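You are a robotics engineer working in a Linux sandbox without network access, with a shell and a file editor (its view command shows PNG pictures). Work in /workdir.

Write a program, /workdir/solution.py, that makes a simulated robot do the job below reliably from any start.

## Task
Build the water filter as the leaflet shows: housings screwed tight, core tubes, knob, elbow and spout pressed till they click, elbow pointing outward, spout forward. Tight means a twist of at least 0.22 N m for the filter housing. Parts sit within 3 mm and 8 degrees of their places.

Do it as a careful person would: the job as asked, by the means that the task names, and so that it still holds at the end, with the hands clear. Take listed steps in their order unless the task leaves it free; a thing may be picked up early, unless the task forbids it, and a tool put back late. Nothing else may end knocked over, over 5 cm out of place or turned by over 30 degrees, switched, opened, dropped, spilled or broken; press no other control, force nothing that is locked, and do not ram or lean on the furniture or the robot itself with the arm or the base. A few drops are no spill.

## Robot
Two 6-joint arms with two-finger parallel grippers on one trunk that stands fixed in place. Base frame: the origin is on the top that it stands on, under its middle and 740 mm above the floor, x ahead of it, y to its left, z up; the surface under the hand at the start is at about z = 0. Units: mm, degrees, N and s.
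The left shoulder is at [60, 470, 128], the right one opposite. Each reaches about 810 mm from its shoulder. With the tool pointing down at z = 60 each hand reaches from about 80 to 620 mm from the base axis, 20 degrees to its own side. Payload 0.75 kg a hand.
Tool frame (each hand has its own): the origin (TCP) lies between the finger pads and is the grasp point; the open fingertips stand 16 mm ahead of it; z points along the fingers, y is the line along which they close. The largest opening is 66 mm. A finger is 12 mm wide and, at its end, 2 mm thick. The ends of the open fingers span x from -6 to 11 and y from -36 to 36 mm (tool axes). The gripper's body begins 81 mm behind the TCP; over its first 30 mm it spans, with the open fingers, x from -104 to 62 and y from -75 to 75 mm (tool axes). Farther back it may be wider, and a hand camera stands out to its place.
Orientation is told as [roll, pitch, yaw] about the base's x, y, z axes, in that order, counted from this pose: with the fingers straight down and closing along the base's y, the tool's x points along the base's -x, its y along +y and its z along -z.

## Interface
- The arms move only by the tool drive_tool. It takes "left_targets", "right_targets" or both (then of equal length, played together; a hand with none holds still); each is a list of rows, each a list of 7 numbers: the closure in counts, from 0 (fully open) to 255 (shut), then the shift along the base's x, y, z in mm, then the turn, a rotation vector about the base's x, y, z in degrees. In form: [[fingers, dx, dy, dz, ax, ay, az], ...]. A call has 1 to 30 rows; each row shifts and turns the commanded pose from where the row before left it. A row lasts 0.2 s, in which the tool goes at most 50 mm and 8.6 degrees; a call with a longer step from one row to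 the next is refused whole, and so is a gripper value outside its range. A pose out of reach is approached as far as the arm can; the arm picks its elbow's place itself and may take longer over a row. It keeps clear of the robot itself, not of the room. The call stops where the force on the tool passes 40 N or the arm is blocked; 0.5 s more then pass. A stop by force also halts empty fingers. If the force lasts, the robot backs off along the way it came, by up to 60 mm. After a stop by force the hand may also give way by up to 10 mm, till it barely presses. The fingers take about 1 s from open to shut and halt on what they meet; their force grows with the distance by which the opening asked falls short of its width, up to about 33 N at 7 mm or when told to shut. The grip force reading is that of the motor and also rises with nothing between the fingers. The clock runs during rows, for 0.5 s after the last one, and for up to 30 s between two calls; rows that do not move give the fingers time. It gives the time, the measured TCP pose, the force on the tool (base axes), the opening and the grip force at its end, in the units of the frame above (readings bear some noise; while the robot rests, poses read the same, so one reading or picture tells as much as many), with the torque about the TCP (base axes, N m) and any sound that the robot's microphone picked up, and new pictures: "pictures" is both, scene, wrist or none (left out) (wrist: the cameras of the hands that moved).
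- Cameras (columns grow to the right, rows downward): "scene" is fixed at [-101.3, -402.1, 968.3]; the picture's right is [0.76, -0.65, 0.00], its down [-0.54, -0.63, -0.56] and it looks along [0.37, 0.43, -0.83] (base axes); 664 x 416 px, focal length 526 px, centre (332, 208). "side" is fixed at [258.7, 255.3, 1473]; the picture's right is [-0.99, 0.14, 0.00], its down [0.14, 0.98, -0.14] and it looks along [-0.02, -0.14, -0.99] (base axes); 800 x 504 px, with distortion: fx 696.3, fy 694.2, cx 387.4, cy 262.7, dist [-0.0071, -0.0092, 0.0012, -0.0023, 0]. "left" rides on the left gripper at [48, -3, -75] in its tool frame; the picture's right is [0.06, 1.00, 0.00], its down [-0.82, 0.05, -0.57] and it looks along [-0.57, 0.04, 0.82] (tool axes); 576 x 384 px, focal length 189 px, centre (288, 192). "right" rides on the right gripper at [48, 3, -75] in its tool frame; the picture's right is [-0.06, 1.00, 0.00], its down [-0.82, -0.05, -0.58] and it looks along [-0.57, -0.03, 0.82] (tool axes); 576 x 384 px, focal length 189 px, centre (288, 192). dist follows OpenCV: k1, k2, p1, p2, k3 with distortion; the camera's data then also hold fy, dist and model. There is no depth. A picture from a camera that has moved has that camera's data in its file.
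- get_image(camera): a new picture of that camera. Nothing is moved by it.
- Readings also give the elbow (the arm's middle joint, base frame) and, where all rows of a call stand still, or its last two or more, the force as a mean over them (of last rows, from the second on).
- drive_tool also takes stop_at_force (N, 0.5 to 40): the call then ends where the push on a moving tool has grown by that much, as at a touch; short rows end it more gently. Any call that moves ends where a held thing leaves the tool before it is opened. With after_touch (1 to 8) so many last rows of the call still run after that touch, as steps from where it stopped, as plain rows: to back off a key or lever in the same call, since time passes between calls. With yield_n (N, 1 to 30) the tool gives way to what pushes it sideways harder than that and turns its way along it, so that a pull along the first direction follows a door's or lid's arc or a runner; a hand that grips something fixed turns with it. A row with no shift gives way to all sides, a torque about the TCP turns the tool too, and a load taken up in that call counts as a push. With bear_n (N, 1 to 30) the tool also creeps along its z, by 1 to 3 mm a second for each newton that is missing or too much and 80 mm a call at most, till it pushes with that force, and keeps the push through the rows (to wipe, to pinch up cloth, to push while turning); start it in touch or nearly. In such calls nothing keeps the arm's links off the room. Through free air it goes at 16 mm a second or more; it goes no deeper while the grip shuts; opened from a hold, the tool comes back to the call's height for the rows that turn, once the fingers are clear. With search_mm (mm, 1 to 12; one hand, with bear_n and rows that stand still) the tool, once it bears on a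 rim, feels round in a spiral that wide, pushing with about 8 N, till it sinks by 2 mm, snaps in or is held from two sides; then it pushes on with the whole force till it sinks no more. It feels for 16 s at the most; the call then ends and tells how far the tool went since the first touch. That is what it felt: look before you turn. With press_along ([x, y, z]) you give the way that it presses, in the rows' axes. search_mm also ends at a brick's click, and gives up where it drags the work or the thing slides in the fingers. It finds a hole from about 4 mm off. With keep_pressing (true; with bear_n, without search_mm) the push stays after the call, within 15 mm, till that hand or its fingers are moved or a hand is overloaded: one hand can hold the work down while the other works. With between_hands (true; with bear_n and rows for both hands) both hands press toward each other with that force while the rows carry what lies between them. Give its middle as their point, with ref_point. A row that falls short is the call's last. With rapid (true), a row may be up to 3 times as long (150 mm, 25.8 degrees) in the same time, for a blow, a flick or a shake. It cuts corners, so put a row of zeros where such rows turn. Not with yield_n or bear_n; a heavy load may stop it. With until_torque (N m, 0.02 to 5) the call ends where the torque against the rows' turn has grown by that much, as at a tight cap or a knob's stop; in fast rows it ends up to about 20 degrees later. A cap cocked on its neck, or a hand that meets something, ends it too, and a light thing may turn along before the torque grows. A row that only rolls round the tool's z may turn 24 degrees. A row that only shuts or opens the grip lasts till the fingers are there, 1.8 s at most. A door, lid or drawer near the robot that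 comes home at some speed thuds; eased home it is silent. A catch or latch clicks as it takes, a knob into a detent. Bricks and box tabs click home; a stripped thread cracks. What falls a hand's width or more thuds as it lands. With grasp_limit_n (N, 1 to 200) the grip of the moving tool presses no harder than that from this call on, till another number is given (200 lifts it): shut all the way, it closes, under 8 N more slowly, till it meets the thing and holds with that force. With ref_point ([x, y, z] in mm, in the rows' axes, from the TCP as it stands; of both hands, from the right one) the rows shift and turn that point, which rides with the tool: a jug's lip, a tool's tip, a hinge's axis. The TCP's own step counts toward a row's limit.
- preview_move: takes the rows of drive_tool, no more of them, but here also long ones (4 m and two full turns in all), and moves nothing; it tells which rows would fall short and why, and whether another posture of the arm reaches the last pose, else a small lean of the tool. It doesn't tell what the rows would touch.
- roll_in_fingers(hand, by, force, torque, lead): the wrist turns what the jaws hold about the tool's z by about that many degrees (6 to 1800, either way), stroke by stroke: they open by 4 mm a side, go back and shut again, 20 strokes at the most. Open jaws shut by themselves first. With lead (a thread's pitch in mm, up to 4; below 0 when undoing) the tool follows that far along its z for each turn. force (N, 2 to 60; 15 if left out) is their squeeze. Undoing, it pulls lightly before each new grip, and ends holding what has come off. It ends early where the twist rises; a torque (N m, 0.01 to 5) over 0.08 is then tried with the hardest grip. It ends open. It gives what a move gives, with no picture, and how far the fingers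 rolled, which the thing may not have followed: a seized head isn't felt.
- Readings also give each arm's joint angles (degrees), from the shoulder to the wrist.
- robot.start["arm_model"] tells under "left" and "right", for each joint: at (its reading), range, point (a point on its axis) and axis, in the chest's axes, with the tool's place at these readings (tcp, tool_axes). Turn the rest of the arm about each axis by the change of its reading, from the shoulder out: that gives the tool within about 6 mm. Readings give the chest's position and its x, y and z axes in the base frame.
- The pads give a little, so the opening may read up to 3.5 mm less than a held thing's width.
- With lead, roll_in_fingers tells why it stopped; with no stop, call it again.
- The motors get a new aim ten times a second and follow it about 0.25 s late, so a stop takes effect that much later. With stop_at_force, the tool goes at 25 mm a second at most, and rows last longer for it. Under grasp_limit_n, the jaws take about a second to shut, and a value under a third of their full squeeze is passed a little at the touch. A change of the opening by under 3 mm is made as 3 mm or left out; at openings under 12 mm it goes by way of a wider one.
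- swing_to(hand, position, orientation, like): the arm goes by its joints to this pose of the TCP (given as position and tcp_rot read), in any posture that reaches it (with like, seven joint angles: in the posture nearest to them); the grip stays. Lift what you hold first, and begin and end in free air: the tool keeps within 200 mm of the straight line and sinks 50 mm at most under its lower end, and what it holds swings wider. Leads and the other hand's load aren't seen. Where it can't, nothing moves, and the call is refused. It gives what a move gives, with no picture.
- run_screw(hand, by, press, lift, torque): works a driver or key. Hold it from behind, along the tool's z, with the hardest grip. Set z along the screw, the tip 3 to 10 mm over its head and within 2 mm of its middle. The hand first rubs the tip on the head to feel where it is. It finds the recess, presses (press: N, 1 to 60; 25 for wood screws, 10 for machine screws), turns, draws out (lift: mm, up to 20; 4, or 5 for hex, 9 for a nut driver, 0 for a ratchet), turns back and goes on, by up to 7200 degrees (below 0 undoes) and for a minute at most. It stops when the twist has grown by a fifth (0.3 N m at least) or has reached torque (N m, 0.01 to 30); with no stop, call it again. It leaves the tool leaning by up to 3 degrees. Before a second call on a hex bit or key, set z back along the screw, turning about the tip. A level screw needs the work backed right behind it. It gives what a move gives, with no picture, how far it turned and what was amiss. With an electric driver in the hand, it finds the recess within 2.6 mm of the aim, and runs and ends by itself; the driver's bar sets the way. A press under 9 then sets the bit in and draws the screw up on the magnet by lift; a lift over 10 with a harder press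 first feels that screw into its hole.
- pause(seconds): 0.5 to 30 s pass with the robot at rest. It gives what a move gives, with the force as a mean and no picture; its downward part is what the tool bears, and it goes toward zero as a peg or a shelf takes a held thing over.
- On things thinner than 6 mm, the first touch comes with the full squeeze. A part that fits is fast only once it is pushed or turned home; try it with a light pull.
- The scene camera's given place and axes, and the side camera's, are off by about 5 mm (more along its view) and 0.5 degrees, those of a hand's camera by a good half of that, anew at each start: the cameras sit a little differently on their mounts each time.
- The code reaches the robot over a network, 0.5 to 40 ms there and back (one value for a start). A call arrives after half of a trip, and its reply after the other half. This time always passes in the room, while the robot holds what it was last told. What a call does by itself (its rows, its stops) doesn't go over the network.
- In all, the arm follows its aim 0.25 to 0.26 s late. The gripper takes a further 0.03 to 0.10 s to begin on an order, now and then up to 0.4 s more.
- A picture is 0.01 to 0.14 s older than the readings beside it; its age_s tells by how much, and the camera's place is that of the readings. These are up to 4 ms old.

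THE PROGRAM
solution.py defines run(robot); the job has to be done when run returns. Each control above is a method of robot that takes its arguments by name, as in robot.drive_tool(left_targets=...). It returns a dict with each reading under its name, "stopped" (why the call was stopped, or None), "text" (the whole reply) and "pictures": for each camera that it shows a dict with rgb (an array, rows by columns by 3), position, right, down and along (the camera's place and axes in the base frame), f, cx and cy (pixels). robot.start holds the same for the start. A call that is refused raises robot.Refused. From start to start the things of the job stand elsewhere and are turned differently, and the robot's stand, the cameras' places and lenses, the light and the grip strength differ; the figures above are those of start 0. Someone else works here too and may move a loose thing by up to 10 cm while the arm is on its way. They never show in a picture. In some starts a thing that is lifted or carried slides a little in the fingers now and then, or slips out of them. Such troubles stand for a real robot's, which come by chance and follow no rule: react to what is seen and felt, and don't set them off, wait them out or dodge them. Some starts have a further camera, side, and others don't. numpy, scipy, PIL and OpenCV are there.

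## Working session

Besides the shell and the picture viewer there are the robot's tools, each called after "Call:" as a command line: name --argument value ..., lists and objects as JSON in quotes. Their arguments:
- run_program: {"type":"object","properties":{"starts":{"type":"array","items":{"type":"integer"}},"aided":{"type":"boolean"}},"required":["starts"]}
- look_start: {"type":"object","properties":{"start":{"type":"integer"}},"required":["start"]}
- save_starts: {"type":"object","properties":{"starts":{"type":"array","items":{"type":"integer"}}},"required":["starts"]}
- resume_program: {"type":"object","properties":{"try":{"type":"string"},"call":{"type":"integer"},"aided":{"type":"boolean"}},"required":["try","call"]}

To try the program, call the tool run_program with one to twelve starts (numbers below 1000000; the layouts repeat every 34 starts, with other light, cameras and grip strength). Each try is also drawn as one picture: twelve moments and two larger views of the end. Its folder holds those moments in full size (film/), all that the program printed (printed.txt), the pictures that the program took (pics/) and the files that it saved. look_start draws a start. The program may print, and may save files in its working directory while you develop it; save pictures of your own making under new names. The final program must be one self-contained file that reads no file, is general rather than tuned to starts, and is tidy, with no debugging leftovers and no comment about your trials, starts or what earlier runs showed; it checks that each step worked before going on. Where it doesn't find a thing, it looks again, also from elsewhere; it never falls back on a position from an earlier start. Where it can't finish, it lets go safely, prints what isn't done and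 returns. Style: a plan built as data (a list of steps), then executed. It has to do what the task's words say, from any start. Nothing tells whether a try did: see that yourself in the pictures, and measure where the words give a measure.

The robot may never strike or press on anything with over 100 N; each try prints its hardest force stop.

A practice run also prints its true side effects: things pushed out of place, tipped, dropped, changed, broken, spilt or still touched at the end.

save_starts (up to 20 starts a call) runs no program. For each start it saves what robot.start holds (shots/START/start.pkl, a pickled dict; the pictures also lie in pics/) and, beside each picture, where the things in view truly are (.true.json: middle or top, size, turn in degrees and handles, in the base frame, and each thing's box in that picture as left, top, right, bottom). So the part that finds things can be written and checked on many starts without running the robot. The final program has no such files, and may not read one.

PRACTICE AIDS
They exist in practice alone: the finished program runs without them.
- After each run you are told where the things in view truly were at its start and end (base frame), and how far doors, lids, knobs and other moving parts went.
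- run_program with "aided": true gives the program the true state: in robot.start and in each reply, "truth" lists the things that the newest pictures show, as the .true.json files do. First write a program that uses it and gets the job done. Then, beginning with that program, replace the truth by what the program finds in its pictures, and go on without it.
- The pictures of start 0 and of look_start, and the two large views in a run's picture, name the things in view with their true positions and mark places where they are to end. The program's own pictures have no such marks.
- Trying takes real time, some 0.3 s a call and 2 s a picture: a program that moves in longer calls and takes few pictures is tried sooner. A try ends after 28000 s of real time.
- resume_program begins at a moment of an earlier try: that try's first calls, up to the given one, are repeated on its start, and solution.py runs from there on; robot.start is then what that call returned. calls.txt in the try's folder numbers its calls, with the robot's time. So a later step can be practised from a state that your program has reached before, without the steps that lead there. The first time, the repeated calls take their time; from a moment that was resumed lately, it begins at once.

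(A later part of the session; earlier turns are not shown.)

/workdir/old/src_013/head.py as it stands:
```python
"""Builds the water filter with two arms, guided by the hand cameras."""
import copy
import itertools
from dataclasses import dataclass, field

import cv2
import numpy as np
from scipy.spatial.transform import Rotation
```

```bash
    """Fits the parts to the base, and checks each."""

    def __init__(self, robot):
        super().__init__(robot)
        self.fitted, self.fast = {}, set()

    def see_base(self, view):
        """The base's pose as an arm's camera shows it from where that arm is."""
        arm = view.arm
        held = [arm.part.moved(arm.T @ arm.carried)] if arm.part else []
        others, guess = self.things([self.base]) + held, self.base
        for wide in (False, True):
            if wide:
                shifts = np.arange(-20, 21, 2.0)
                guess = guess.moved(sweep([view], guess, others, spread(guess.T, shifts, shifts, np.arange(-8, 8.1, 1.0))))
            T, agreed, count = fit([view], guess, others, (4, 4, 2, 0.5, 0.5, 1.5), widths=(7, 4, 2.5, 1.5, 1.5))
            trace("base", int(agreed), count, difference(T, self.base.T))  # dbg
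            if count < 30:
                return self.base.T
            if agreed > 0.55 * count:
                self.move(self.base, at(*T[:2, 3]) @ spun(heading(T[:3, 0])))
                return T
        self.find_again(arm, self.base)
        raise Failure("the base was not where it had been")

    def look_and_align(self, arm, step):
        """From the hand's last picture: the tool pose that has the held part upright over its place, at height 0."""
        view = self.view(arm.hand, arm.reply)
        self.see_held(arm, view)
        seen, held = self.see_base(view), arm.T @ arm.carried
        facing = heading(held[:3, 0]) if arm.part.kind.round else heading(seen[:3, 0]) + step.pointing
        return at(*apply(seen, (*step.place, step.rim)) - step.rim * EZ) @ spun(facing) @ inv(arm.carried)

    def fitting_turn(self, arm, step):
        return self.best_turn(arm, self.base.T @ step.pose(step.free + 3), step.top - step.free + 10)

    def enter(self, arm, step, level):
        """Lower the held part onto or into its place, feeling for it if need be."""
        tip, floor = arm.carried[:3, 3], max(step.rim - 6, step.free - 0.8)
        for height in sorted({step.top, step.rim}, reverse=True):
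            arm.follow(arm.line(at(0, 0, height + 3.5) @ level, 10), free=height == step.top)
            arm.settle(at(0, 0, height + 3) @ level, tip, across=0.7 if height == step.rim else 1.2, tries=4)
        arm.heard = ""
        height = floor + arm.sink(at(0, 0, floor) @ level, tip)
        for reach in (2.5, 4.5) if np.isfinite(step.inside) else (2.0,):
            if height > min(step.inside, max(step.free + 1, step.rim - 3)):
                arm.rub(tip, reach)
                trace("rubbed", reach, difference(arm.T, level, tip))  # dbg
                height = floor + arm.sink(at(0, 0, floor) @ level, tip)
        trace("enter", step.kind, difference(arm.T, level, tip))  # dbg
        if height > step.inside:
            raise Failure(f"the {step.kind} did not go into its place")
        if step.free < floor - 1:
            arm.follow(arm.line(at(0, 0, step.free) @ level, 8), free=False)
            arm.sink(at(0, 0, step.free - 0.8) @ level, tip)

    def press(self, arm, step, level, point, least, most):
        """Press a part down, harder whenever it does not move, until it clicks or should be home."""
        force, height = least, difference(arm.T, level, point)[2]
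        while force <= most and "snap" not in arm.heard and height > step.seat - (3.5 if step.fasten == "click" else 0):
            arm.push(at(0, 0, max(height - 1, step.seat - 1)) @ level, -force * EZ, point)
            before, height = height, difference(arm.T, level, point)[2]
            trace("pressed", force, difference(arm.T, level, point), arm.reply[arm.hand + "_contact_force"], arm.heard)  # dbg
            force += 4 * (before - height < 1.2)
        if "snap" in arm.heard:
            self.fast.add(step.what)

    def press_held(self, arm, step, level):
        """Press the held part home, as long as it stays upright over its place."""
        for least, most in ((6, 14), (18, 26)):
            self.press(arm, step, level, arm.carried[:3, 3], least, most)
            if step.what in self.fast:
                return
            arm.play([], picture=True, still=1)
            level = self.look_and_align(arm, step)
            off = difference(arm.T, level, arm.carried[:3, 3])
            trace("unclicked", off)  # dbg
            if np.hypot(*off[:2]) > 2.5 or np.hypot(*off[3:5]) > 7:
                raise Failure(f"the {step.kind} does not go on straight")
        if off[2] > min(step.free, step.rim - 2) + 1:
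            raise Failure(f"the {step.kind} does not go on")

    def install(self, arm, step):
        """Put the held part in its place and let go of it. Returns a view of it there."""
        turning = self.fitting_turn(arm, step)
        if turning is None:
            raise Failure(f"the {step.kind} sits badly in the fingers")
        arm.shunned.append(self.base.T @ step.pose(step.free) @ turning @ inv(arm.carried))
        self.go(arm, self.base.T @ step.pose(step.top + 12) @ turning @ inv(arm.carried), picture=True)
        level = self.look_and_align(arm, step)
        self.enter(arm, step, level)
        if step.fasten == "click":
            self.press_held(arm, step, level)
        self.count_in(step, arm.part)
        self.let_go(arm)
        return self.view(arm.hand, arm.reply)

    def count_in(self, step, part):
        self.fitted[step.what], part.seat = part, step.pose(step.seat)
        part.T = self.base.T @ part.seat

    def see_fitted(self, step, view):
        """How far a part is from its seat (a nudge in the base's axes), or None if the view does not show it there."""
        part = self.fitted[step.what]
        keep("fitted", self, view.arm, part=self.parts.index(part), step=step.what)  # dbg
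        base, others = self.see_base(view), self.things([part])
        tried = [examine([view], part.moved(base @ step.pose(height)), others, (1.5, 1.5, 3, 2, 2, 5), (5, 3, 2, 1.5))
                 for height in np.arange(step.seat, min(step.rim + 1, step.seat + 30), 5)]
        score, T = max(tried, key=lambda option: option[0])
        trace("FITTED", step.what, score, difference(inv(base) @ T, part.seat), np.array([s for s, _ in tried]))  # dbg
        if score > 0.4:
            return difference(inv(base) @ T, part.seat)
        sunk = step.seat + 2 * part.reach < step.rim
        return np.zeros(6) if sunk and hue_miss([view], part.moved(base @ part.seat), others) < 0.45 else None

    def inspect(self, step, view=None):
        """The same, with further looks where a first view is lacking or does not tell."""
        off = self.see_fitted(step, view) if view else None
        point = apply(self.base.T, (*step.place, 0))[:2]
        for look in CHECK_LOOKS:
            if off is None:
                for view in self.look_at(self.nearest_arm(point), point, *look):
                    off = self.see_fitted(step, view)
        return off

    def tamp(self, step, height):
        """Press a part that stands in its place at some height home with the fingertips. Returns a view of it."""
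        part = self.fitted[step.what]
        thumb, thumbs = part.kind.thumb, Grasps(part.kind, [part.kind.thumb])
        tools, start = thumbs.tools.reshape(-1, 4, 4), self.base.T @ step.pose(height)
        costs = np.array([thumbs.cost.ravel() + pose_costs(arm, start @ tools, thumb.width, 20, self.standing([part])) for arm in self.arms])
        if not np.isfinite(costs.min()):
            raise Failure(f"no hand can press the {step.kind}")
        arm, tool = self.arms[costs.min(1).argmin()], at(0, 0, -THUMB_GAP) @ tools[costs.min(0).argmin()]
        arm.shunned.append(start @ tool)
        part.T = start
        arm.open_to(thumb.width)
        self.go(arm, at(0, 0, 20) @ start @ tool, picture=True)
        seen = self.see_base(self.view(arm.hand, arm.reply))
        level = at(*apply(seen, (*step.place, height)) - height * EZ) @ spun(heading(start[:3, 0])) @ tool
        arm.follow(arm.line(at(0, 0, height + 5) @ level, 10))
        arm.settle(at(0, 0, height + 4) @ level, FINGERTIPS, across=0.8, tries=3)
        arm.heard = ""
        arm.sink(at(0, 0, step.seat - 1) @ level, FINGERTIPS)
        self.press(arm, step, level, FINGERTIPS, 6, 30 if step.fasten == "click" else 10)
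        trace("tamped", step.what, difference(arm.T, level, FINGERTIPS))  # dbg
        arm.relax()
        arm.follow(arm.line(at(0, 0, max(height, step.rim) + 30) @ level, 10), picture=True, free=False)
        return self.view(arm.hand, arm.reply)

    def screw(self, step):
        """Turn a housing down its thread, stroke by stroke, until it is tight. Returns a view of it."""
        part, options = self.fitted[step.what], []
        tools = self.base.T @ step.pose(SCREW_GRIP) @ TURNS @ pose(TOOL_DOWN)
        for arm in self.arms:
            costs, rolls = pose_costs(arm, tools, FULL_OPENING, 30, self.standing([part])), arm.kin.inverse(tools)[:, 5]
            options.append((np.minimum(costs, 50)[np.abs(rolls) < STROKE / 2].mean(), np.abs(rolls + STROKE / 2).argmin(), arm))
        _, first, arm = min(options, key=lambda option: option[0])
        trace("screw", arm.hand, [round(o[0], 2) for o in options], arm.kin.inverse(tools[first]))  # dbg
        arm.open_to(FULL_OPENING)
        self.go(arm, at(0, 0, 36) @ tools[first], picture=True)
        seen = self.see_base(self.view(arm.hand, arm.reply))
        goal, turned = pose(tools[first][:3, :3], apply(seen, (*step.place, SCREW_GRIP))), 0.0
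        arm.follow(arm.line(goal, 10))
        while step.what not in self.fast:
            if turned > MOST_TURN:
                raise Failure("the housing does not get tight")
            arm.follow(between(arm, arm.q, arm.kin.inverse(goal)))
            arm.settle(goal, across=0.9, tries=3)
            arm.fingers(0)
            if abs(arm.width - 2 * part.solids[-1].radius + 2) > 3:
                raise Failure("the fingers missed the housing")
            arm.push(arm.T, -5 * EZ, rows=2)
            turned = self.stroke(arm, step, turned)
            arm.relax()
            arm.fingers(FULL_OPENING)
        arm.follow(arm.line(at(0, 0, 45) @ arm.T, 12), picture=True)
        return self.view(arm.hand, arm.reply)

    def stroke(self, arm, step, before):
        """Turn the gripped housing on: freely at first, then in ever smaller steps. Returns its whole turn so far."""
        start, turned = arm.q[5], before
        if turned < RUN_DOWN - 20:
            arm.roll(min(STROKE, RUN_DOWN - turned), 8, until_torque=0.3)
        while True:
            turned, twist = before + arm.q[5] - start, arm.twist()
            trace("roll", turned, twist, arm.width, arm.reply[arm.hand + "_contact_force"])  # dbg
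            if twist > (TIGHT if turned > NEARLY_DOWN else MOST_TWIST):
                self.fast.add(step.what)
            if step.what in self.fast or turned > before + STROKE - 6:
                return turned
            if arm.roll(10 if twist < 0.18 else 3.5, 3):
                raise Interrupted(arm.reply["stopped"])

    def secure(self, step, view):
        """See that a part is in its place, and screw or press it home where that is still to do."""
        for _ in range(4):
            off = self.inspect(step, view)
            if off is None and step.what not in self.fast:
                part = self.fitted.pop(step.what)
                self.lose(part, part.T[:3, 3])
                raise Failure(f"the {step.kind} is not in its place")
            if step.what in self.fast or step.fasten == "lay" and off[2] < 2.8:
                return
            view = self.screw(step) if step.fasten == "screw" else self.tamp(step, step.seat + max(off[2], 0))
        raise Failure(f"the {step.kind} does not go home")

    def raise_clear(self, arm, step):
        """After a trouble, note what a hand has lost and raise it clear."""
        lowest = apply(arm.T, arm.carried[:3, 3] if arm.part else FINGERTIPS)
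        away = np.linalg.norm(lowest[:2] - apply(self.base.T, (*step.place, 0))[:2])
        if arm.part and not self.holds(arm):
            part, arm.part = arm.part, None
            if away < 8:
                self.count_in(step, part)
            else:
                self.lose(part, lowest)
        arm.relax()
        if not arm.part and arm.closure == 255:
            arm.fingers(arm.width + 10)
        rise = max(step.top + 12 - lowest[2], 10 if arm.part else 30) if away < 40 else 30
        if arm.T[2, 3] < 280:
            arm.follow(arm.line(at(0, 0, rise) @ arm.T, 10), free=False)

    def perform(self, step):
        """Do one step, with fresh tries after a trouble."""
        for attempt in range(TRIES):
            try:
                for arm in self.busy():
                    arm.resync()
                view, holder = None, next((arm for arm in self.arms if arm.part), None)
                if holder and (attempt % 3 == 0 or self.fitting_turn(holder, step) is None):
                    self.put_aside(holder)
                    holder = None
                if step.what not in self.fitted:
                    view = self.install(holder or self.fetch(step), step)
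                self.secure(step, view)
                for arm in self.arms:
                    arm.shunned = []
                return
            except (Failure, Interrupted, self.robot.Refused) as trouble:
                reason = str(trouble)
                trace("TROUBLE", step.what, trouble); print("TROUBLE", _T["n"], step.what, str(trouble)[:70])  # dbg
                for arm in self.busy():
                    with suppress(Interrupted, self.robot.Refused):
                        self.raise_clear(arm, step)
        raise Failure(reason)

    def leave(self):
        """Put down what is held and draw the hands back."""
        for arm in self.busy():
            for _ in range(3):
                with suppress(Failure, Interrupted, self.robot.Refused):
                    if arm.part and self.holds(arm):
                        self.put_aside(arm)
                    arm.part = None
                    self.park([arm])
EOF
cat > src/steps.py <<'EOF'


# ---------------------------------------------------------------- the plan

CARTRIDGES = {"sediment": "white cartridge", "carbon": "black cartridge", "mineral": "green cartridge"}

PLAN = [
    *[Step(f"{name} seal ring", "ring", boss, BOSS_TOP, 43.2, BASE_TOP) for name, boss in BOSSES.items()],
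    *[Step(f"{name} core tube", "tube", boss, BOSS_TOP, 31, BASE_TOP, "click") for name, boss in BOSSES.items()],
    *[Step(f"{name} cartridge", CARTRIDGES[name], boss, TUBE_TOP, BOSS_TOP, BOSS_TOP) for name, boss in BOSSES.items()],
    *[Step(f"{name} top disc", "disc", boss, TUBE_TOP, 115, 115) for name, boss in BOSSES.items()],
    *[Step(f"{name} housing", "housing", boss, BOSS_TOP, 41.2, 33.5, "screw", over=TUBE_TOP) for name, boss in BOSSES.items()],
    Step("inlet strainer", "strainer", INLET, PORT_TOP, 51.5, BASE_TOP),
    Step("check valve", "valve", OUTLET, PORT_TOP, 51.5, BASE_TOP),
    Step("knob", "knob", PIN, PIN_TOP, 36.5, BASE_TOP, "click"),
    Step("elbow", "elbow", INLET, PORT_TOP, 52.5, 50.5, "click", pointing=180.0),
    Step("spout", "spout", OUTLET, PORT_TOP, 52.5, 50.5, "click", pointing=-90.0),
]


def run(robot):
    job, to_do = Job(robot), list(PLAN)
    try:
        views = job.survey()
        job.find_furniture(views)
        job.find_parts(views, [step.kind for step in PLAN])
        while to_do:
            if job.skipping(to_do): continue  # dbg
            job.perform(to_do[0])
            to_do.pop(0)
    except (Failure, Interrupted, robot.Refused) as trouble:
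        print(f"Stopped: {trouble}. Not done: {', '.join(step.what for step in to_do)}.")
    finally:
        job.leave()
EOF
python - <<'EOF'
def sub(f,a,b,n=1):
    s=open(f).read(); assert s.count(a)==n,(f,a,s.count(a)); open(f,'w').write(s.replace(a,b))
sub('src/place.py','''    def park(self, arms):
        for arm in arms:
            if np.linalg.norm(arm.T[:3, 3] - self.parking(arm)[:3, 3]) > 40:
                arm.follow(route(arm, self.parking(arm), self.obstacles(arm)))
''','''    def busy(self):
        """The arms that are not parked."""
        return [arm for arm in self.arms if arm.part or np.linalg.norm(arm.T[:3, 3] - self.parking(arm)[:3, 3]) > 40]

    def park(self, arms):
        for arm in self.busy():
            if arm in arms:
                arm.follow(route(arm, self.parking(arm), self.obstacles(arm)))

    def nearest_arm(self, point):
        """The arm that gets most easily to a point."""
        return min(self.arms, key=lambda arm: abs(np.linalg.norm(point[:2] - arm.kin.shoulder[:2]) - 330))
''')
sub('src/place.py','''        views = []
        for arm in sorted(self.arms, key=lambda arm: abs(np.linalg.norm(point[:2] - arm.kin.shoulder[:2]) - 330))[:1]:
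            for look in NEAR_LOOKS:
                views += self.look_at(arm, point[:2], *look)
                if len(views) > 1:
                    overhead = Overhead(views, (point[:2] - 200, point[:2] + 200))
                    overhead.explain(self.things() + self.fixtures)
                    if self.discover(overhead, kind, 1, 0.55 if len(views) < 4 else 0.42):
                        return True
        return False
''','''        views = []
        for look in NEAR_LOOKS:
            views += self.look_at(self.nearest_arm(point), point[:2], *look)
            if len(views) > 1:
                overhead = Overhead(views, (point[:2] - 200, point[:2] + 200))
                overhead.explain(self.things() + self.fixtures)
                if self.discover(overhead, kind, 1, 0.55 if len(views) < 4 else 0.42):
                    return True
        return False
''')
sub('src/place.py','''    def level(self, point):''','''    def move(self, body, T):
        """Note a new pose of the base or the rack, and of the parts that it bears."""
        for part in self.parts:
            borne = body.solids[0].gap(apply(inv(body.T), [(*apply(part.T, part.centre)[:2], 4)]))[0] < 0
            if part.seat is not None and body is self.base:
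                part.T = T @ part.seat
            elif borne and part in self.things():
                part.T = T @ inv(body.T) @ part.T
        body.T = T

    def find_again(self, arm, body):
        """Look for the base or the rack round the place where it stood."""
        views = [view for look in BASE_LOOKS[:3] for view in self.look_at(arm, body.T[:2, 3], *look[:2], 240, look[3])]
        shifts = np.arange(-112, 113, 4.0)
        guess = sweep(views[:2], body, [], spread(body.T, shifts, shifts, np.arange(-30, 31, 2.0)))
        score, T = examine(views, body.moved(guess), [], (5, 5, 0.5, 0.2, 0.2, 3), (7, 4, 2.5, 2))
        trace("again", body.name, score, difference(T, body.T))  # dbg
        if score > 0.35:
            self.move(body, at(*T[:2, 3]) @ spun(heading(T[:3, 0])))

    def level(self, point):''')
sub('src/dev.py','''class Rec:''','''_T['snaps'] = []
def keep(tag, j, arm, **k):
    _T['snaps'].append(dict(tag=tag, n=_T['n'], hand=arm.hand, offset=[a.offset.copy() for a in j.arms], mount=[a.mount.copy() for a in j.arms], white=dict(j.white),
          reply=[{k: v for k, v in a.reply.items() if k not in ('pictures', 'text')} for a in j.arms], base=j.base.T.copy(), rack=j.rack.T.copy(), leaflet=j.leaflet.T.copy(),
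          parts=[(p.name, p.T.copy(), p.seat) for p in j.parts], held=None if arm.part is None else (j.parts.index(arm.part), arm.grip.__dict__, arm.pinch, arm.carried), **k))
def _skipping(job, to_do):
    step = to_do[0]
    trace("STEP", step.what)
    try: job.perform(step)
    except Failure as trouble:
        print("NOT DONE", step.what, trouble); trace("NOT DONE", step.what, trouble); job.leave(); _T['bad'] = _T.get('bad', 0) + 1
        if _T['bad'] > 2: to_do[1:] = []
    to_do.pop(0); return True
Job.skipping = _skipping
class Rec:''')
sub('src/dev.py','''open('trace.txt', 'w')''','''pickle.dump(_T['snaps'], open('snaps.pkl', 'wb')); open('trace.txt', 'w')''')
EOF
python build.py && python t9.py 0 23 6 13 2 9
```

```text
2204 lines
0 14 rin:l2.1/0 rin:l2.2/0 rin:l4.3/0 tub:l0.0/0 tub:l0.0/0 tub:l0.7/20 whi:r2.1/30 bla:r0.2/10 gre:r0.0/0 dis:l0.1/0 dis:r0.4/10 dis:r0.6/10 hou:r7.9/45>l0.0/0 hou:r8.1/-60>r0.7/20 hou:r9.9/-90~r7.0/-60>r0.0/0 str:r3.2/0>l1.2/10 val:r1.2/10 kno:r2.1/-30 elb:l0.3/10 spo:l14.7/60>r2.3/30
23 13 rin:l2.1/0 rin:l2.3/0 rin:l3.9/0 tub:l0.0/0 tub:l0.0/0 tub:l0.0/0 whi:r0.0/0 bla:r0.2/0 gre:r0.7/20 dis:r0.1/0 dis:l0.1/0 dis:r0.6/10 hou:r7.3/-60>r0.0/0 hou:r7.7/-60>r0.2/10 hou:r8.1/-60>l0.2/10 str:r1.2/10 val:r4.5/-20>l1.2/10 kno:r0.2/10 elb:l2.3/0>r0.2/10 spo:l13.9/60>l2.2/30
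6 14 rin:l2.3/0 rin:l2.3/0 rin:l2.4/0 tub:l0.0/0 tub:l0.0/0 tub:l0.2/10 whi:r0.0/0 bla:r0.0/0 gre:r0.1/0 dis:l0.1/0 dis:l0.4/10 dis:l0.4/10 hou:r7.5/-60>r0.0/0 hou:r7.6/-60>r0.0/0 hou:r11.3/90~r7.5/-60>r0.2/10 str:r1.3/10 val:r1.5/10 kno:r0.2/10 elb:l0.5/10 spo:l18.3/90~l14.2/60>l2.7/30
13 10 rin:l2.0/0 rin:l2.1/0 rin:l3.1/0 tub:l0.0/0 tub:l0.0/0 tub:l0.7/20 whi:r1.0/20 bla:r0.0/0 gre:r0.0/0 dis:l0.1/0 dis:l0.1/0 dis:r0.4/-10 hou:r1.5/20 hou:r10.2/-60>r0.2/10 hou:r10.6/-90~r7.1/-60>r0.0/0 str:r3.2/0>l1.2/10 val:l3.4/10>r1.2/10 kno:l0.2/10 elb:l0.2/10 spo:l16.6/60>r2.7/30
2 11 rin:l2.1/0 rin:l2.1/0 rin:l3.6/0 tub:l0.0/0 tub:l0.0/0 tub:l0.7/20 whi:l1.1/20 bla:r0.2/10 gre:r0.0/0 dis:l0.1/0 dis:l0.4/0 dis:l1.3/20 hou:r7.8/45>l0.0/0 hou:r8.1/-60>r0.7/20 hou:r9.0/-60>r0.0/0 str:r3.3/0>l1.2/10 val:r1.2/10 kno:l0.8/20 elb:l0.7/10 spo:l15.3/60>r2.2/30
9 12 rin:l2.2/0 rin:l2.2/0 rin:l2.8/0 tub:l0.0/0 tub:l0.0/0 tub:l0.1/0 whi:l2.0/30 bla:l0.0/0 gre:r0.0/0 dis:l0.1/0 dis:l0.1/0 dis:l0.4/10 hou:r8.8/-60>l0.0/0 hou:r10.5/90~r7.4/45>l0.0/0 hou:X str:l1.3/10 val:r1.9/20 kno:r3.2/-40 elb:l0.6/10 spo:l15.4/60>r3.3/30
```

```bash
cd /workdir && ls && wc -l src/*.py && cat src/head.py src/kin.py src/parts.py
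```

```text
V0.pkl
V1.pkl
VS.pkl
base0.py
base1.py
build.py
built
cal0.pkl
cal0.py
cal1.py
fing2.py
lab.py
meas1.py
meas2.py
mont.py
old
pics
rp.py
runs
sh.py
shots
snap.py
solution.py
src
start0
t1.py
t10.py
t11.py
t12.py
t13.py
t14.py
t15.py
t16.py
t17.py
t18.py
t19.py
t2.py
t20.py
t21.py
t22.py
t23.py
t24.py
t3.py
t4.py
t5.py
t6.py
t7.py
t8.py
t9.py
tr.sh
truth.py
v
x1.py
x2.py
x3.py
x4.py
   239 src/arm.py
    49 src/dev.py
    39 src/dev0.py
    51 src/dv.py
   187 src/find.py
     9 src/head.py
   524 src/job.py
   130 src/kin.py
   136 src/parts.py
   254 src/place.py
   197 src/plan.py
   167 src/shapes.py
    93 src/sight.py
    34 src/steps.py
   185 src/view.py
  2294 total
"""Builds the water filter with two arms, guided by the hand cameras."""
import copy
import itertools
from contextlib import suppress
from dataclasses import dataclass, field

import cv2
import numpy as np
from scipy.spatial.transform import Rotation

# ---------------------------------------------------------------- geometry (mm and degrees)

HANDS = ("left", "right")
EX, EY, EZ = np.eye(3)
TOOL_DOWN = np.diag([-1.0, 1.0, -1.0])


def unit(v):
    v = np.asarray(v, float)
    return v / max(np.linalg.norm(v), 1e-12)


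def rot(vector):
    """Rotation matrix of a rotation vector in radians."""
    x, y, z = vector
    angle = np.sqrt(x * x + y * y + z * z)
    if angle < 1e-12:
        return np.eye(3)
    k = np.array([[0, -z, y], [z, 0, -x], [-y, x, 0]]) / angle
    return np.eye(3) + np.sin(angle) * k + (1 - np.cos(angle)) * (k @ k)


def turn(axis, degrees):
    return rot(unit(axis) * np.radians(degrees))


def rotvec(matrix):
    return Rotation.from_matrix(matrix).as_rotvec()


def pose(R=np.eye(3), p=(0, 0, 0)):
    T = np.eye(4)
    T[:3, :3], T[:3, 3] = R, p
    return T


def at(x, y, z=0.0):
    return pose(p=(x, y, z))


def spun(degrees):
    return pose(turn(EZ, degrees))


def inv(T):
    return pose(T[:3, :3].T, -T[:3, :3].T @ T[:3, 3])


def apply(T, points):
    return np.asarray(points, float) @ T[:3, :3].T + T[:3, 3]


def wrap(degrees):
    return (degrees + 180.0) % 360.0 - 180.0


def angle(a, b):
    return np.degrees(np.arccos(np.clip(unit(a) @ unit(b), -1, 1)))


def heading(v):
    return np.degrees(np.arctan2(v[1], v[0]))


def nudged(T, x, about=(0, 0, 0)):
    """T shifted by x[:3] and turned by x[3:] (base axes) about one of its own points."""
    R, point = rot(np.radians(x[3:])), apply(T, about)
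    return pose(R @ T[:3, :3], R @ (T[:3, 3] - point) + point + x[:3])


def difference(A, B, about=(0, 0, 0)):
    """The nudge that takes B to A."""
    return np.r_[apply(A, about) - apply(B, about), np.degrees(rotvec(A[:3, :3] @ B[:3, :3].T))]


def hand_pose(p, azimuth=0.0, tilt=0.0, spin=0.0):
    """A tool pose: fingers down, then leant by tilt so that they point toward the azimuth."""
    return pose(turn(EZ, azimuth) @ turn(EY, -tilt) @ TOOL_DOWN @ turn(EZ, spin), p)


class Kinematics:
    """Closed-form model of one arm. Joint angles are in degrees, with the right arm's signs."""

    def __init__(self, start, hand):
        model = start["arm_model"][hand]
        points = np.array(model["point"], float)
        self.sign = np.array([1, 1, 1, 1, 1, 1.0]) if hand == "right" else np.array([-1, 1, 1, -1, 1, -1.0])
        self.shoulder = points[1] + np.round(start["chest position"])
        self.upper = np.linalg.norm(points[3] - points[1])
        self.fore = np.linalg.norm(points[5] - points[3])
        self.hand = np.linalg.norm(np.array(model["tcp"]) - points[5])
        up, angles = points[3] - points[1], model["at"]
        self.crank = np.degrees(np.arctan2(up @ turn(EZ, angles[0] * self.sign[0]) @ EX, up[2])) - angles[1]
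        self.limits = np.sort(np.delete(np.array(model["range"], float), 2, 0) * self.sign[:, None], axis=1)

    def chain(self, q):
        """Tool pose, and a point on each joint's axis with that axis."""
        yaw = turn(EZ, q[0])
        elbow = self.shoulder + yaw @ turn(EY, q[1] + self.crank) @ EZ * self.upper
        fore = yaw @ turn(EY, q[1] + q[2]) @ turn(EZ, q[3])
        wrist = elbow + fore[:, 2] * self.fore
        R = fore @ turn(EY, q[4]) @ turn(EZ, q[5])
        points = np.array([self.shoulder, self.shoulder, elbow, wrist, wrist, wrist])
        axes = np.array([EZ, yaw[:, 1], yaw[:, 1], fore[:, 2], fore[:, 1], R[:, 2]])
        return pose(R, wrist + R[:, 2] * self.hand), points, axes

    def forward(self, q):
        return self.chain(q)[0]

    def jacobian(self, q):
        """Tool motion (mm and radians) for each radian of each joint."""
        T, points, axes = self.chain(q)
        return np.vstack([np.cross(axes, T[:3, 3] - points).T, axes.T])

    def inverse(self, T):
        """Elbow-up joint angles for one or many tool poses; beyond the arm's length, those of a straight arm."""
        R = T[..., :3, :3]
        d = T[..., :3, 3] - R[..., 2] * self.hand - self.shoulder
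        c = np.clip((np.sum(d * d, -1) - self.upper ** 2 - self.fore ** 2) / (2 * self.upper * self.fore), -1, 1)
        bend, yaw = np.arccos(c), np.arctan2(d[..., 1], d[..., 0])
        lean = np.arctan2(np.hypot(d[..., 0], d[..., 1]), d[..., 2])
        lean = lean - np.arctan2(self.fore * np.sin(bend), self.upper + self.fore * c)
        pitch = lean + bend
        z = np.stack([np.sin(pitch) * np.cos(yaw), np.sin(pitch) * np.sin(yaw), np.cos(pitch)], -1)
        y = np.stack([-np.sin(yaw), np.cos(yaw), 0 * yaw], -1)
        W = np.stack([np.cross(y, z), y, z], -2) @ R
        q = np.stack([yaw, lean, bend, np.arctan2(W[..., 1, 2], W[..., 0, 2]), np.arccos(np.clip(W[..., 2, 2], -1, 1)),
                      np.arctan2(W[..., 2, 1], -W[..., 2, 0])], -1)
        return np.degrees(q) + self.crank * np.array([0, -1, 1, 0, 0, 0])


# ---------------------------------------------------------------- the filter's parts

WHITE, GREY, BLACK, CHROME = (1.44, 1.4, 1.36), (0.84, 0.84, 0.87), (0.3, 0.3, 0.32), (0.7, 0.7, 0.72)
BLUE, GREEN, RED, YELLOW = (0.32, 0.55, 1.05), (0.45, 0.9, 0.57), (1.15, 0.39, 0.36), (1.3, 1.02, 0.34)
ORANGE, WOOD, GLASS = (1.28, 0.58, 0.32), (1.05, 0.8, 0.55), (0.7, 0.81, 0.88)

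BASE_TOP, BOSS_TOP, PORT_TOP, PIN_TOP, TUBE_TOP = 29.0, 44.9, 58.0, 39.5, 137.0
BOSSES = {"sediment": (-85.0, 18.3), "carbon": (0.0, 18.3), "mineral": (85.0, 18.3)}
INLET, OUTLET, PIN = (-142.8, 18.3), (142.8, 18.3), (-142.6, -37.7)
RACK_TOP, RACK_PEG = 8.0, (45.0, 105.0)
RACK_RINGS = [(-42.4, y, 16.0) for y in (-95.0, 0.0, 95.0)]
RACK_TUBES = [(45.0, y, RACK_TOP) for y in (-110.0, -55.0, 0.0)]


def is_shiny(solid):
    return np.array_equal(solid.colour, CHROME)


def base_solids():
    solids = [Box((-163.6, -61.4, 3), (163.6, 61.4, BASE_TOP), WHITE)]
    for x, y in BOSSES.values():
        solids += [Tube(23.25, BASE_TOP, BOSS_TOP, WHITE, 19.45, at(x, y), inside=(0.5,) * 3, side=(1.8, 1.75, 1.7)),
                   Tube(11.1, BASE_TOP, BOSS_TOP, GREY, 5.3, at(x, y), side=(0.45,) * 3),
                   Tube(19.45, BASE_TOP, BASE_TOP + 0.2, BLACK, 0, at(x, y), edges=False)]
    for x, y in (INLET, OUTLET):
        solids += [Tube(13.3, BASE_TOP, PORT_TOP, GREY, 8.4, at(x, y)),
                   Tube(8.4, BASE_TOP, BASE_TOP + 0.2, BLACK, 0, at(x, y), edges=False)]
    for x, colour in ((0.0, BLACK), (85.0, GREEN)):
        solids.append(Box((x - 31.8, -49.6, BASE_TOP), (x + 31.8, -27.8, BASE_TOP + 0.1), colour))
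    return solids + [Tube(3, BASE_TOP, PIN_TOP, GREY, 0, at(*PIN), edges=False)]


def rack_solids():
    solids = [Box((-80.3, -139.8, 0), (80.3, 139.8, RACK_TOP), WOOD),
              Tube(12.7, RACK_TOP, 17, WOOD, 0, at(*RACK_PEG))]
    for x, y, z in RACK_RINGS:
        solids += [Box((x - 33, y + d - 3, RACK_TOP), (x + 33, y + d + 3, z), WOOD) for d in (-12, 12)]
    return solids + [Tube(11.8, RACK_TOP, 26, WOOD, 6.4, at(x, y)) for x, y, _ in RACK_TUBES]


def leaflet_solids():
    return [Box((0, -215, -4), (305, 215, 0), WHITE, pose(turn(EY, -58), (0, 0, 5))),
            Box((10, -215, 0), (170, 215, 4), WHITE, edges=False)]


def cartridge_solids(colour):
    return [Tube(18.3, 0, 70, colour, 5.8)] + [Tube(18.5, z, z + 3.5, GREY, 18.3) for z in (2.5, 64)]


def spout_solids():
    bends = [(0, 0, 18), (0, 0, 98), (4.5, 0, 109), (14, 0, 116), (36.5, 0, 117), (48.5, 0, 107), (50, 0, 96)]
    return [Tube(16.9, 0, 18, CHROME)] + [rod(a, b, 4.7, CHROME) for a, b in zip(bends, bends[1:])]


def lying(length, radius):
    return pose(turn(EY, 90), (-length / 2, 0, radius))


def upturned(length):
    return pose(turn(EX, 180), (0, 0, length))


def spout_lying(side):
    return pose(turn(EY, 97) @ turn(EZ, 90 * side), (-55, 0, 18.5))


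@dataclass
class Grip:
    """A pinch across a part's axis. Tilts are those of the fingers from that axis; depth is how far the tips overlap."""
    height: float
    width: float
    depth: float
    tilts: tuple
    cost: float = 0.0
    aside: float = 0.0
    lying: bool = False


@dataclass
class Kind:
    """A sort of part: its shape about its own z, how it may rest on a top, how it is held, and where fingertips press it."""
    name: str
    solids: list
    rests: list
    grips: list
    thumb: Grip = None
    round: bool = True
    stands: bool = True
    grasps: object = field(default=None, repr=False)


UPRIGHT, THUMB_GAP = np.eye(4), 4.0
STEEP, ACROSS = (0, 10, -10, 20, -20, 30, -30, 40, -40, 50, -50), (30, -30, 45, -45, 60, -60, 75, -75, 90, -90)


def across(height, width, depth, cost, tilts=ACROSS):
    return Grip(height, width, depth, tilts, cost, lying=True)


def thumb(height, opening, tilts=STEEP[:7]):
    return Grip(height + THUMB_GAP, opening, 0, tilts)


KINDS = {kind.name: kind for kind in [
    Kind("ring", [Tube(29, 0, 5, ORANGE, 23.8)], [UPRIGHT],
         [Grip(3.7, 6, 2, STEEP[:7], aside=aside) for aside in (26.4, -26.4)], thumb(5, 52, STEEP[:5])),
    Kind("tube", [Tube(4.9, 0, 108, GREY)], [lying(108, 5)],
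         [Grip(66, 10, 16, (0, 10, 20, 30)), across(70, 10, 3, 3)], thumb(108, 0), stands=False),
    *[Kind(name + " cartridge", cartridge_solids(colour), [UPRIGHT, lying(70, 18.5)],
           [Grip(55, 37, 14, STEEP), across(45, 37, 10, 3)], thumb(70, 24))
      for name, colour in (("white", WHITE), ("black", BLACK), ("green", GREEN))],
    Kind("disc", [Tube(21, 0, 3.6, BLUE, 5.4), Tube(11, 3.6, 16, BLUE, 5.4)], [UPRIGHT],
         [Grip(11, 22, 5, STEEP), Grip(12, 22, 4, STEEP, 0.5)], thumb(3.6, 30)),
    Kind("housing", [Tube(28.5, 0, 15, WHITE, 24), Tube(26, 15, 106.5, GLASS), Tube(28.2, 106.5, 114.5, WHITE)],
         [lying(114.5, 28.5), UPRIGHT],
         [Grip(110, 57, 14, (0, 10, -10, 20, 30)), Grip(110, 57, 14, (-20, -30), 1.5), across(72, 56, 12, 1), across(92, 56, 12, 1)]),
    *[Kind(name, [Tube(7.85, 0, 16, colour, creases=False)], [UPRIGHT, lying(16, 8)],
           [Grip(12.5, 16, 4, STEEP), across(12.5, 16, 3, 3)], thumb(16, 0, STEEP[:3]))
      for name, colour in (("strainer", YELLOW), ("valve", RED))],
    Kind("knob", [Tube(13.1, 0, 15.4, BLACK)], [UPRIGHT],
         [Grip(9.5, 26, 6, STEEP), Grip(11, 26, 4.5, STEEP, 0.5)], thumb(15.4, 0)),
    Kind("elbow", [Tube(17.7, 0, 12.1, WHITE), Tube(11, 12.1, 25.2, WHITE), rod((0, 0, 19.6), (33.8, 0, 19.6), 3.8, WHITE)],
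         [UPRIGHT], [Grip(8, 35, 5, STEEP), Grip(9, 35, 3.5, STEEP, 0.5)], thumb(25.2, 0), round=False),
    Kind("spout", spout_solids(), [spout_lying(1), spout_lying(-1), UPRIGHT],
         [Grip(11, 34, 6, (30, 40, 50)), Grip(33, 9.5, 8, (30, 40, 50), 2.5), Grip(85, 9.5, 16, STEEP[:9], 6),
          *[across(height, 9.5, 8, 2, (45, 60, 75, 90)) for height in (40, 55, 70)],
          *[across(height, 9.5, 8, 5, (-75, -90)) for height in (45, 65)]], thumb(18, 22, (30, 40, 50)), round=False),
]}


class Part(Body):
    def __init__(self, kind, T=None):
        super().__init__(kind.name, kind.solids, T)
        self.kind, self.seat = kind, None
```

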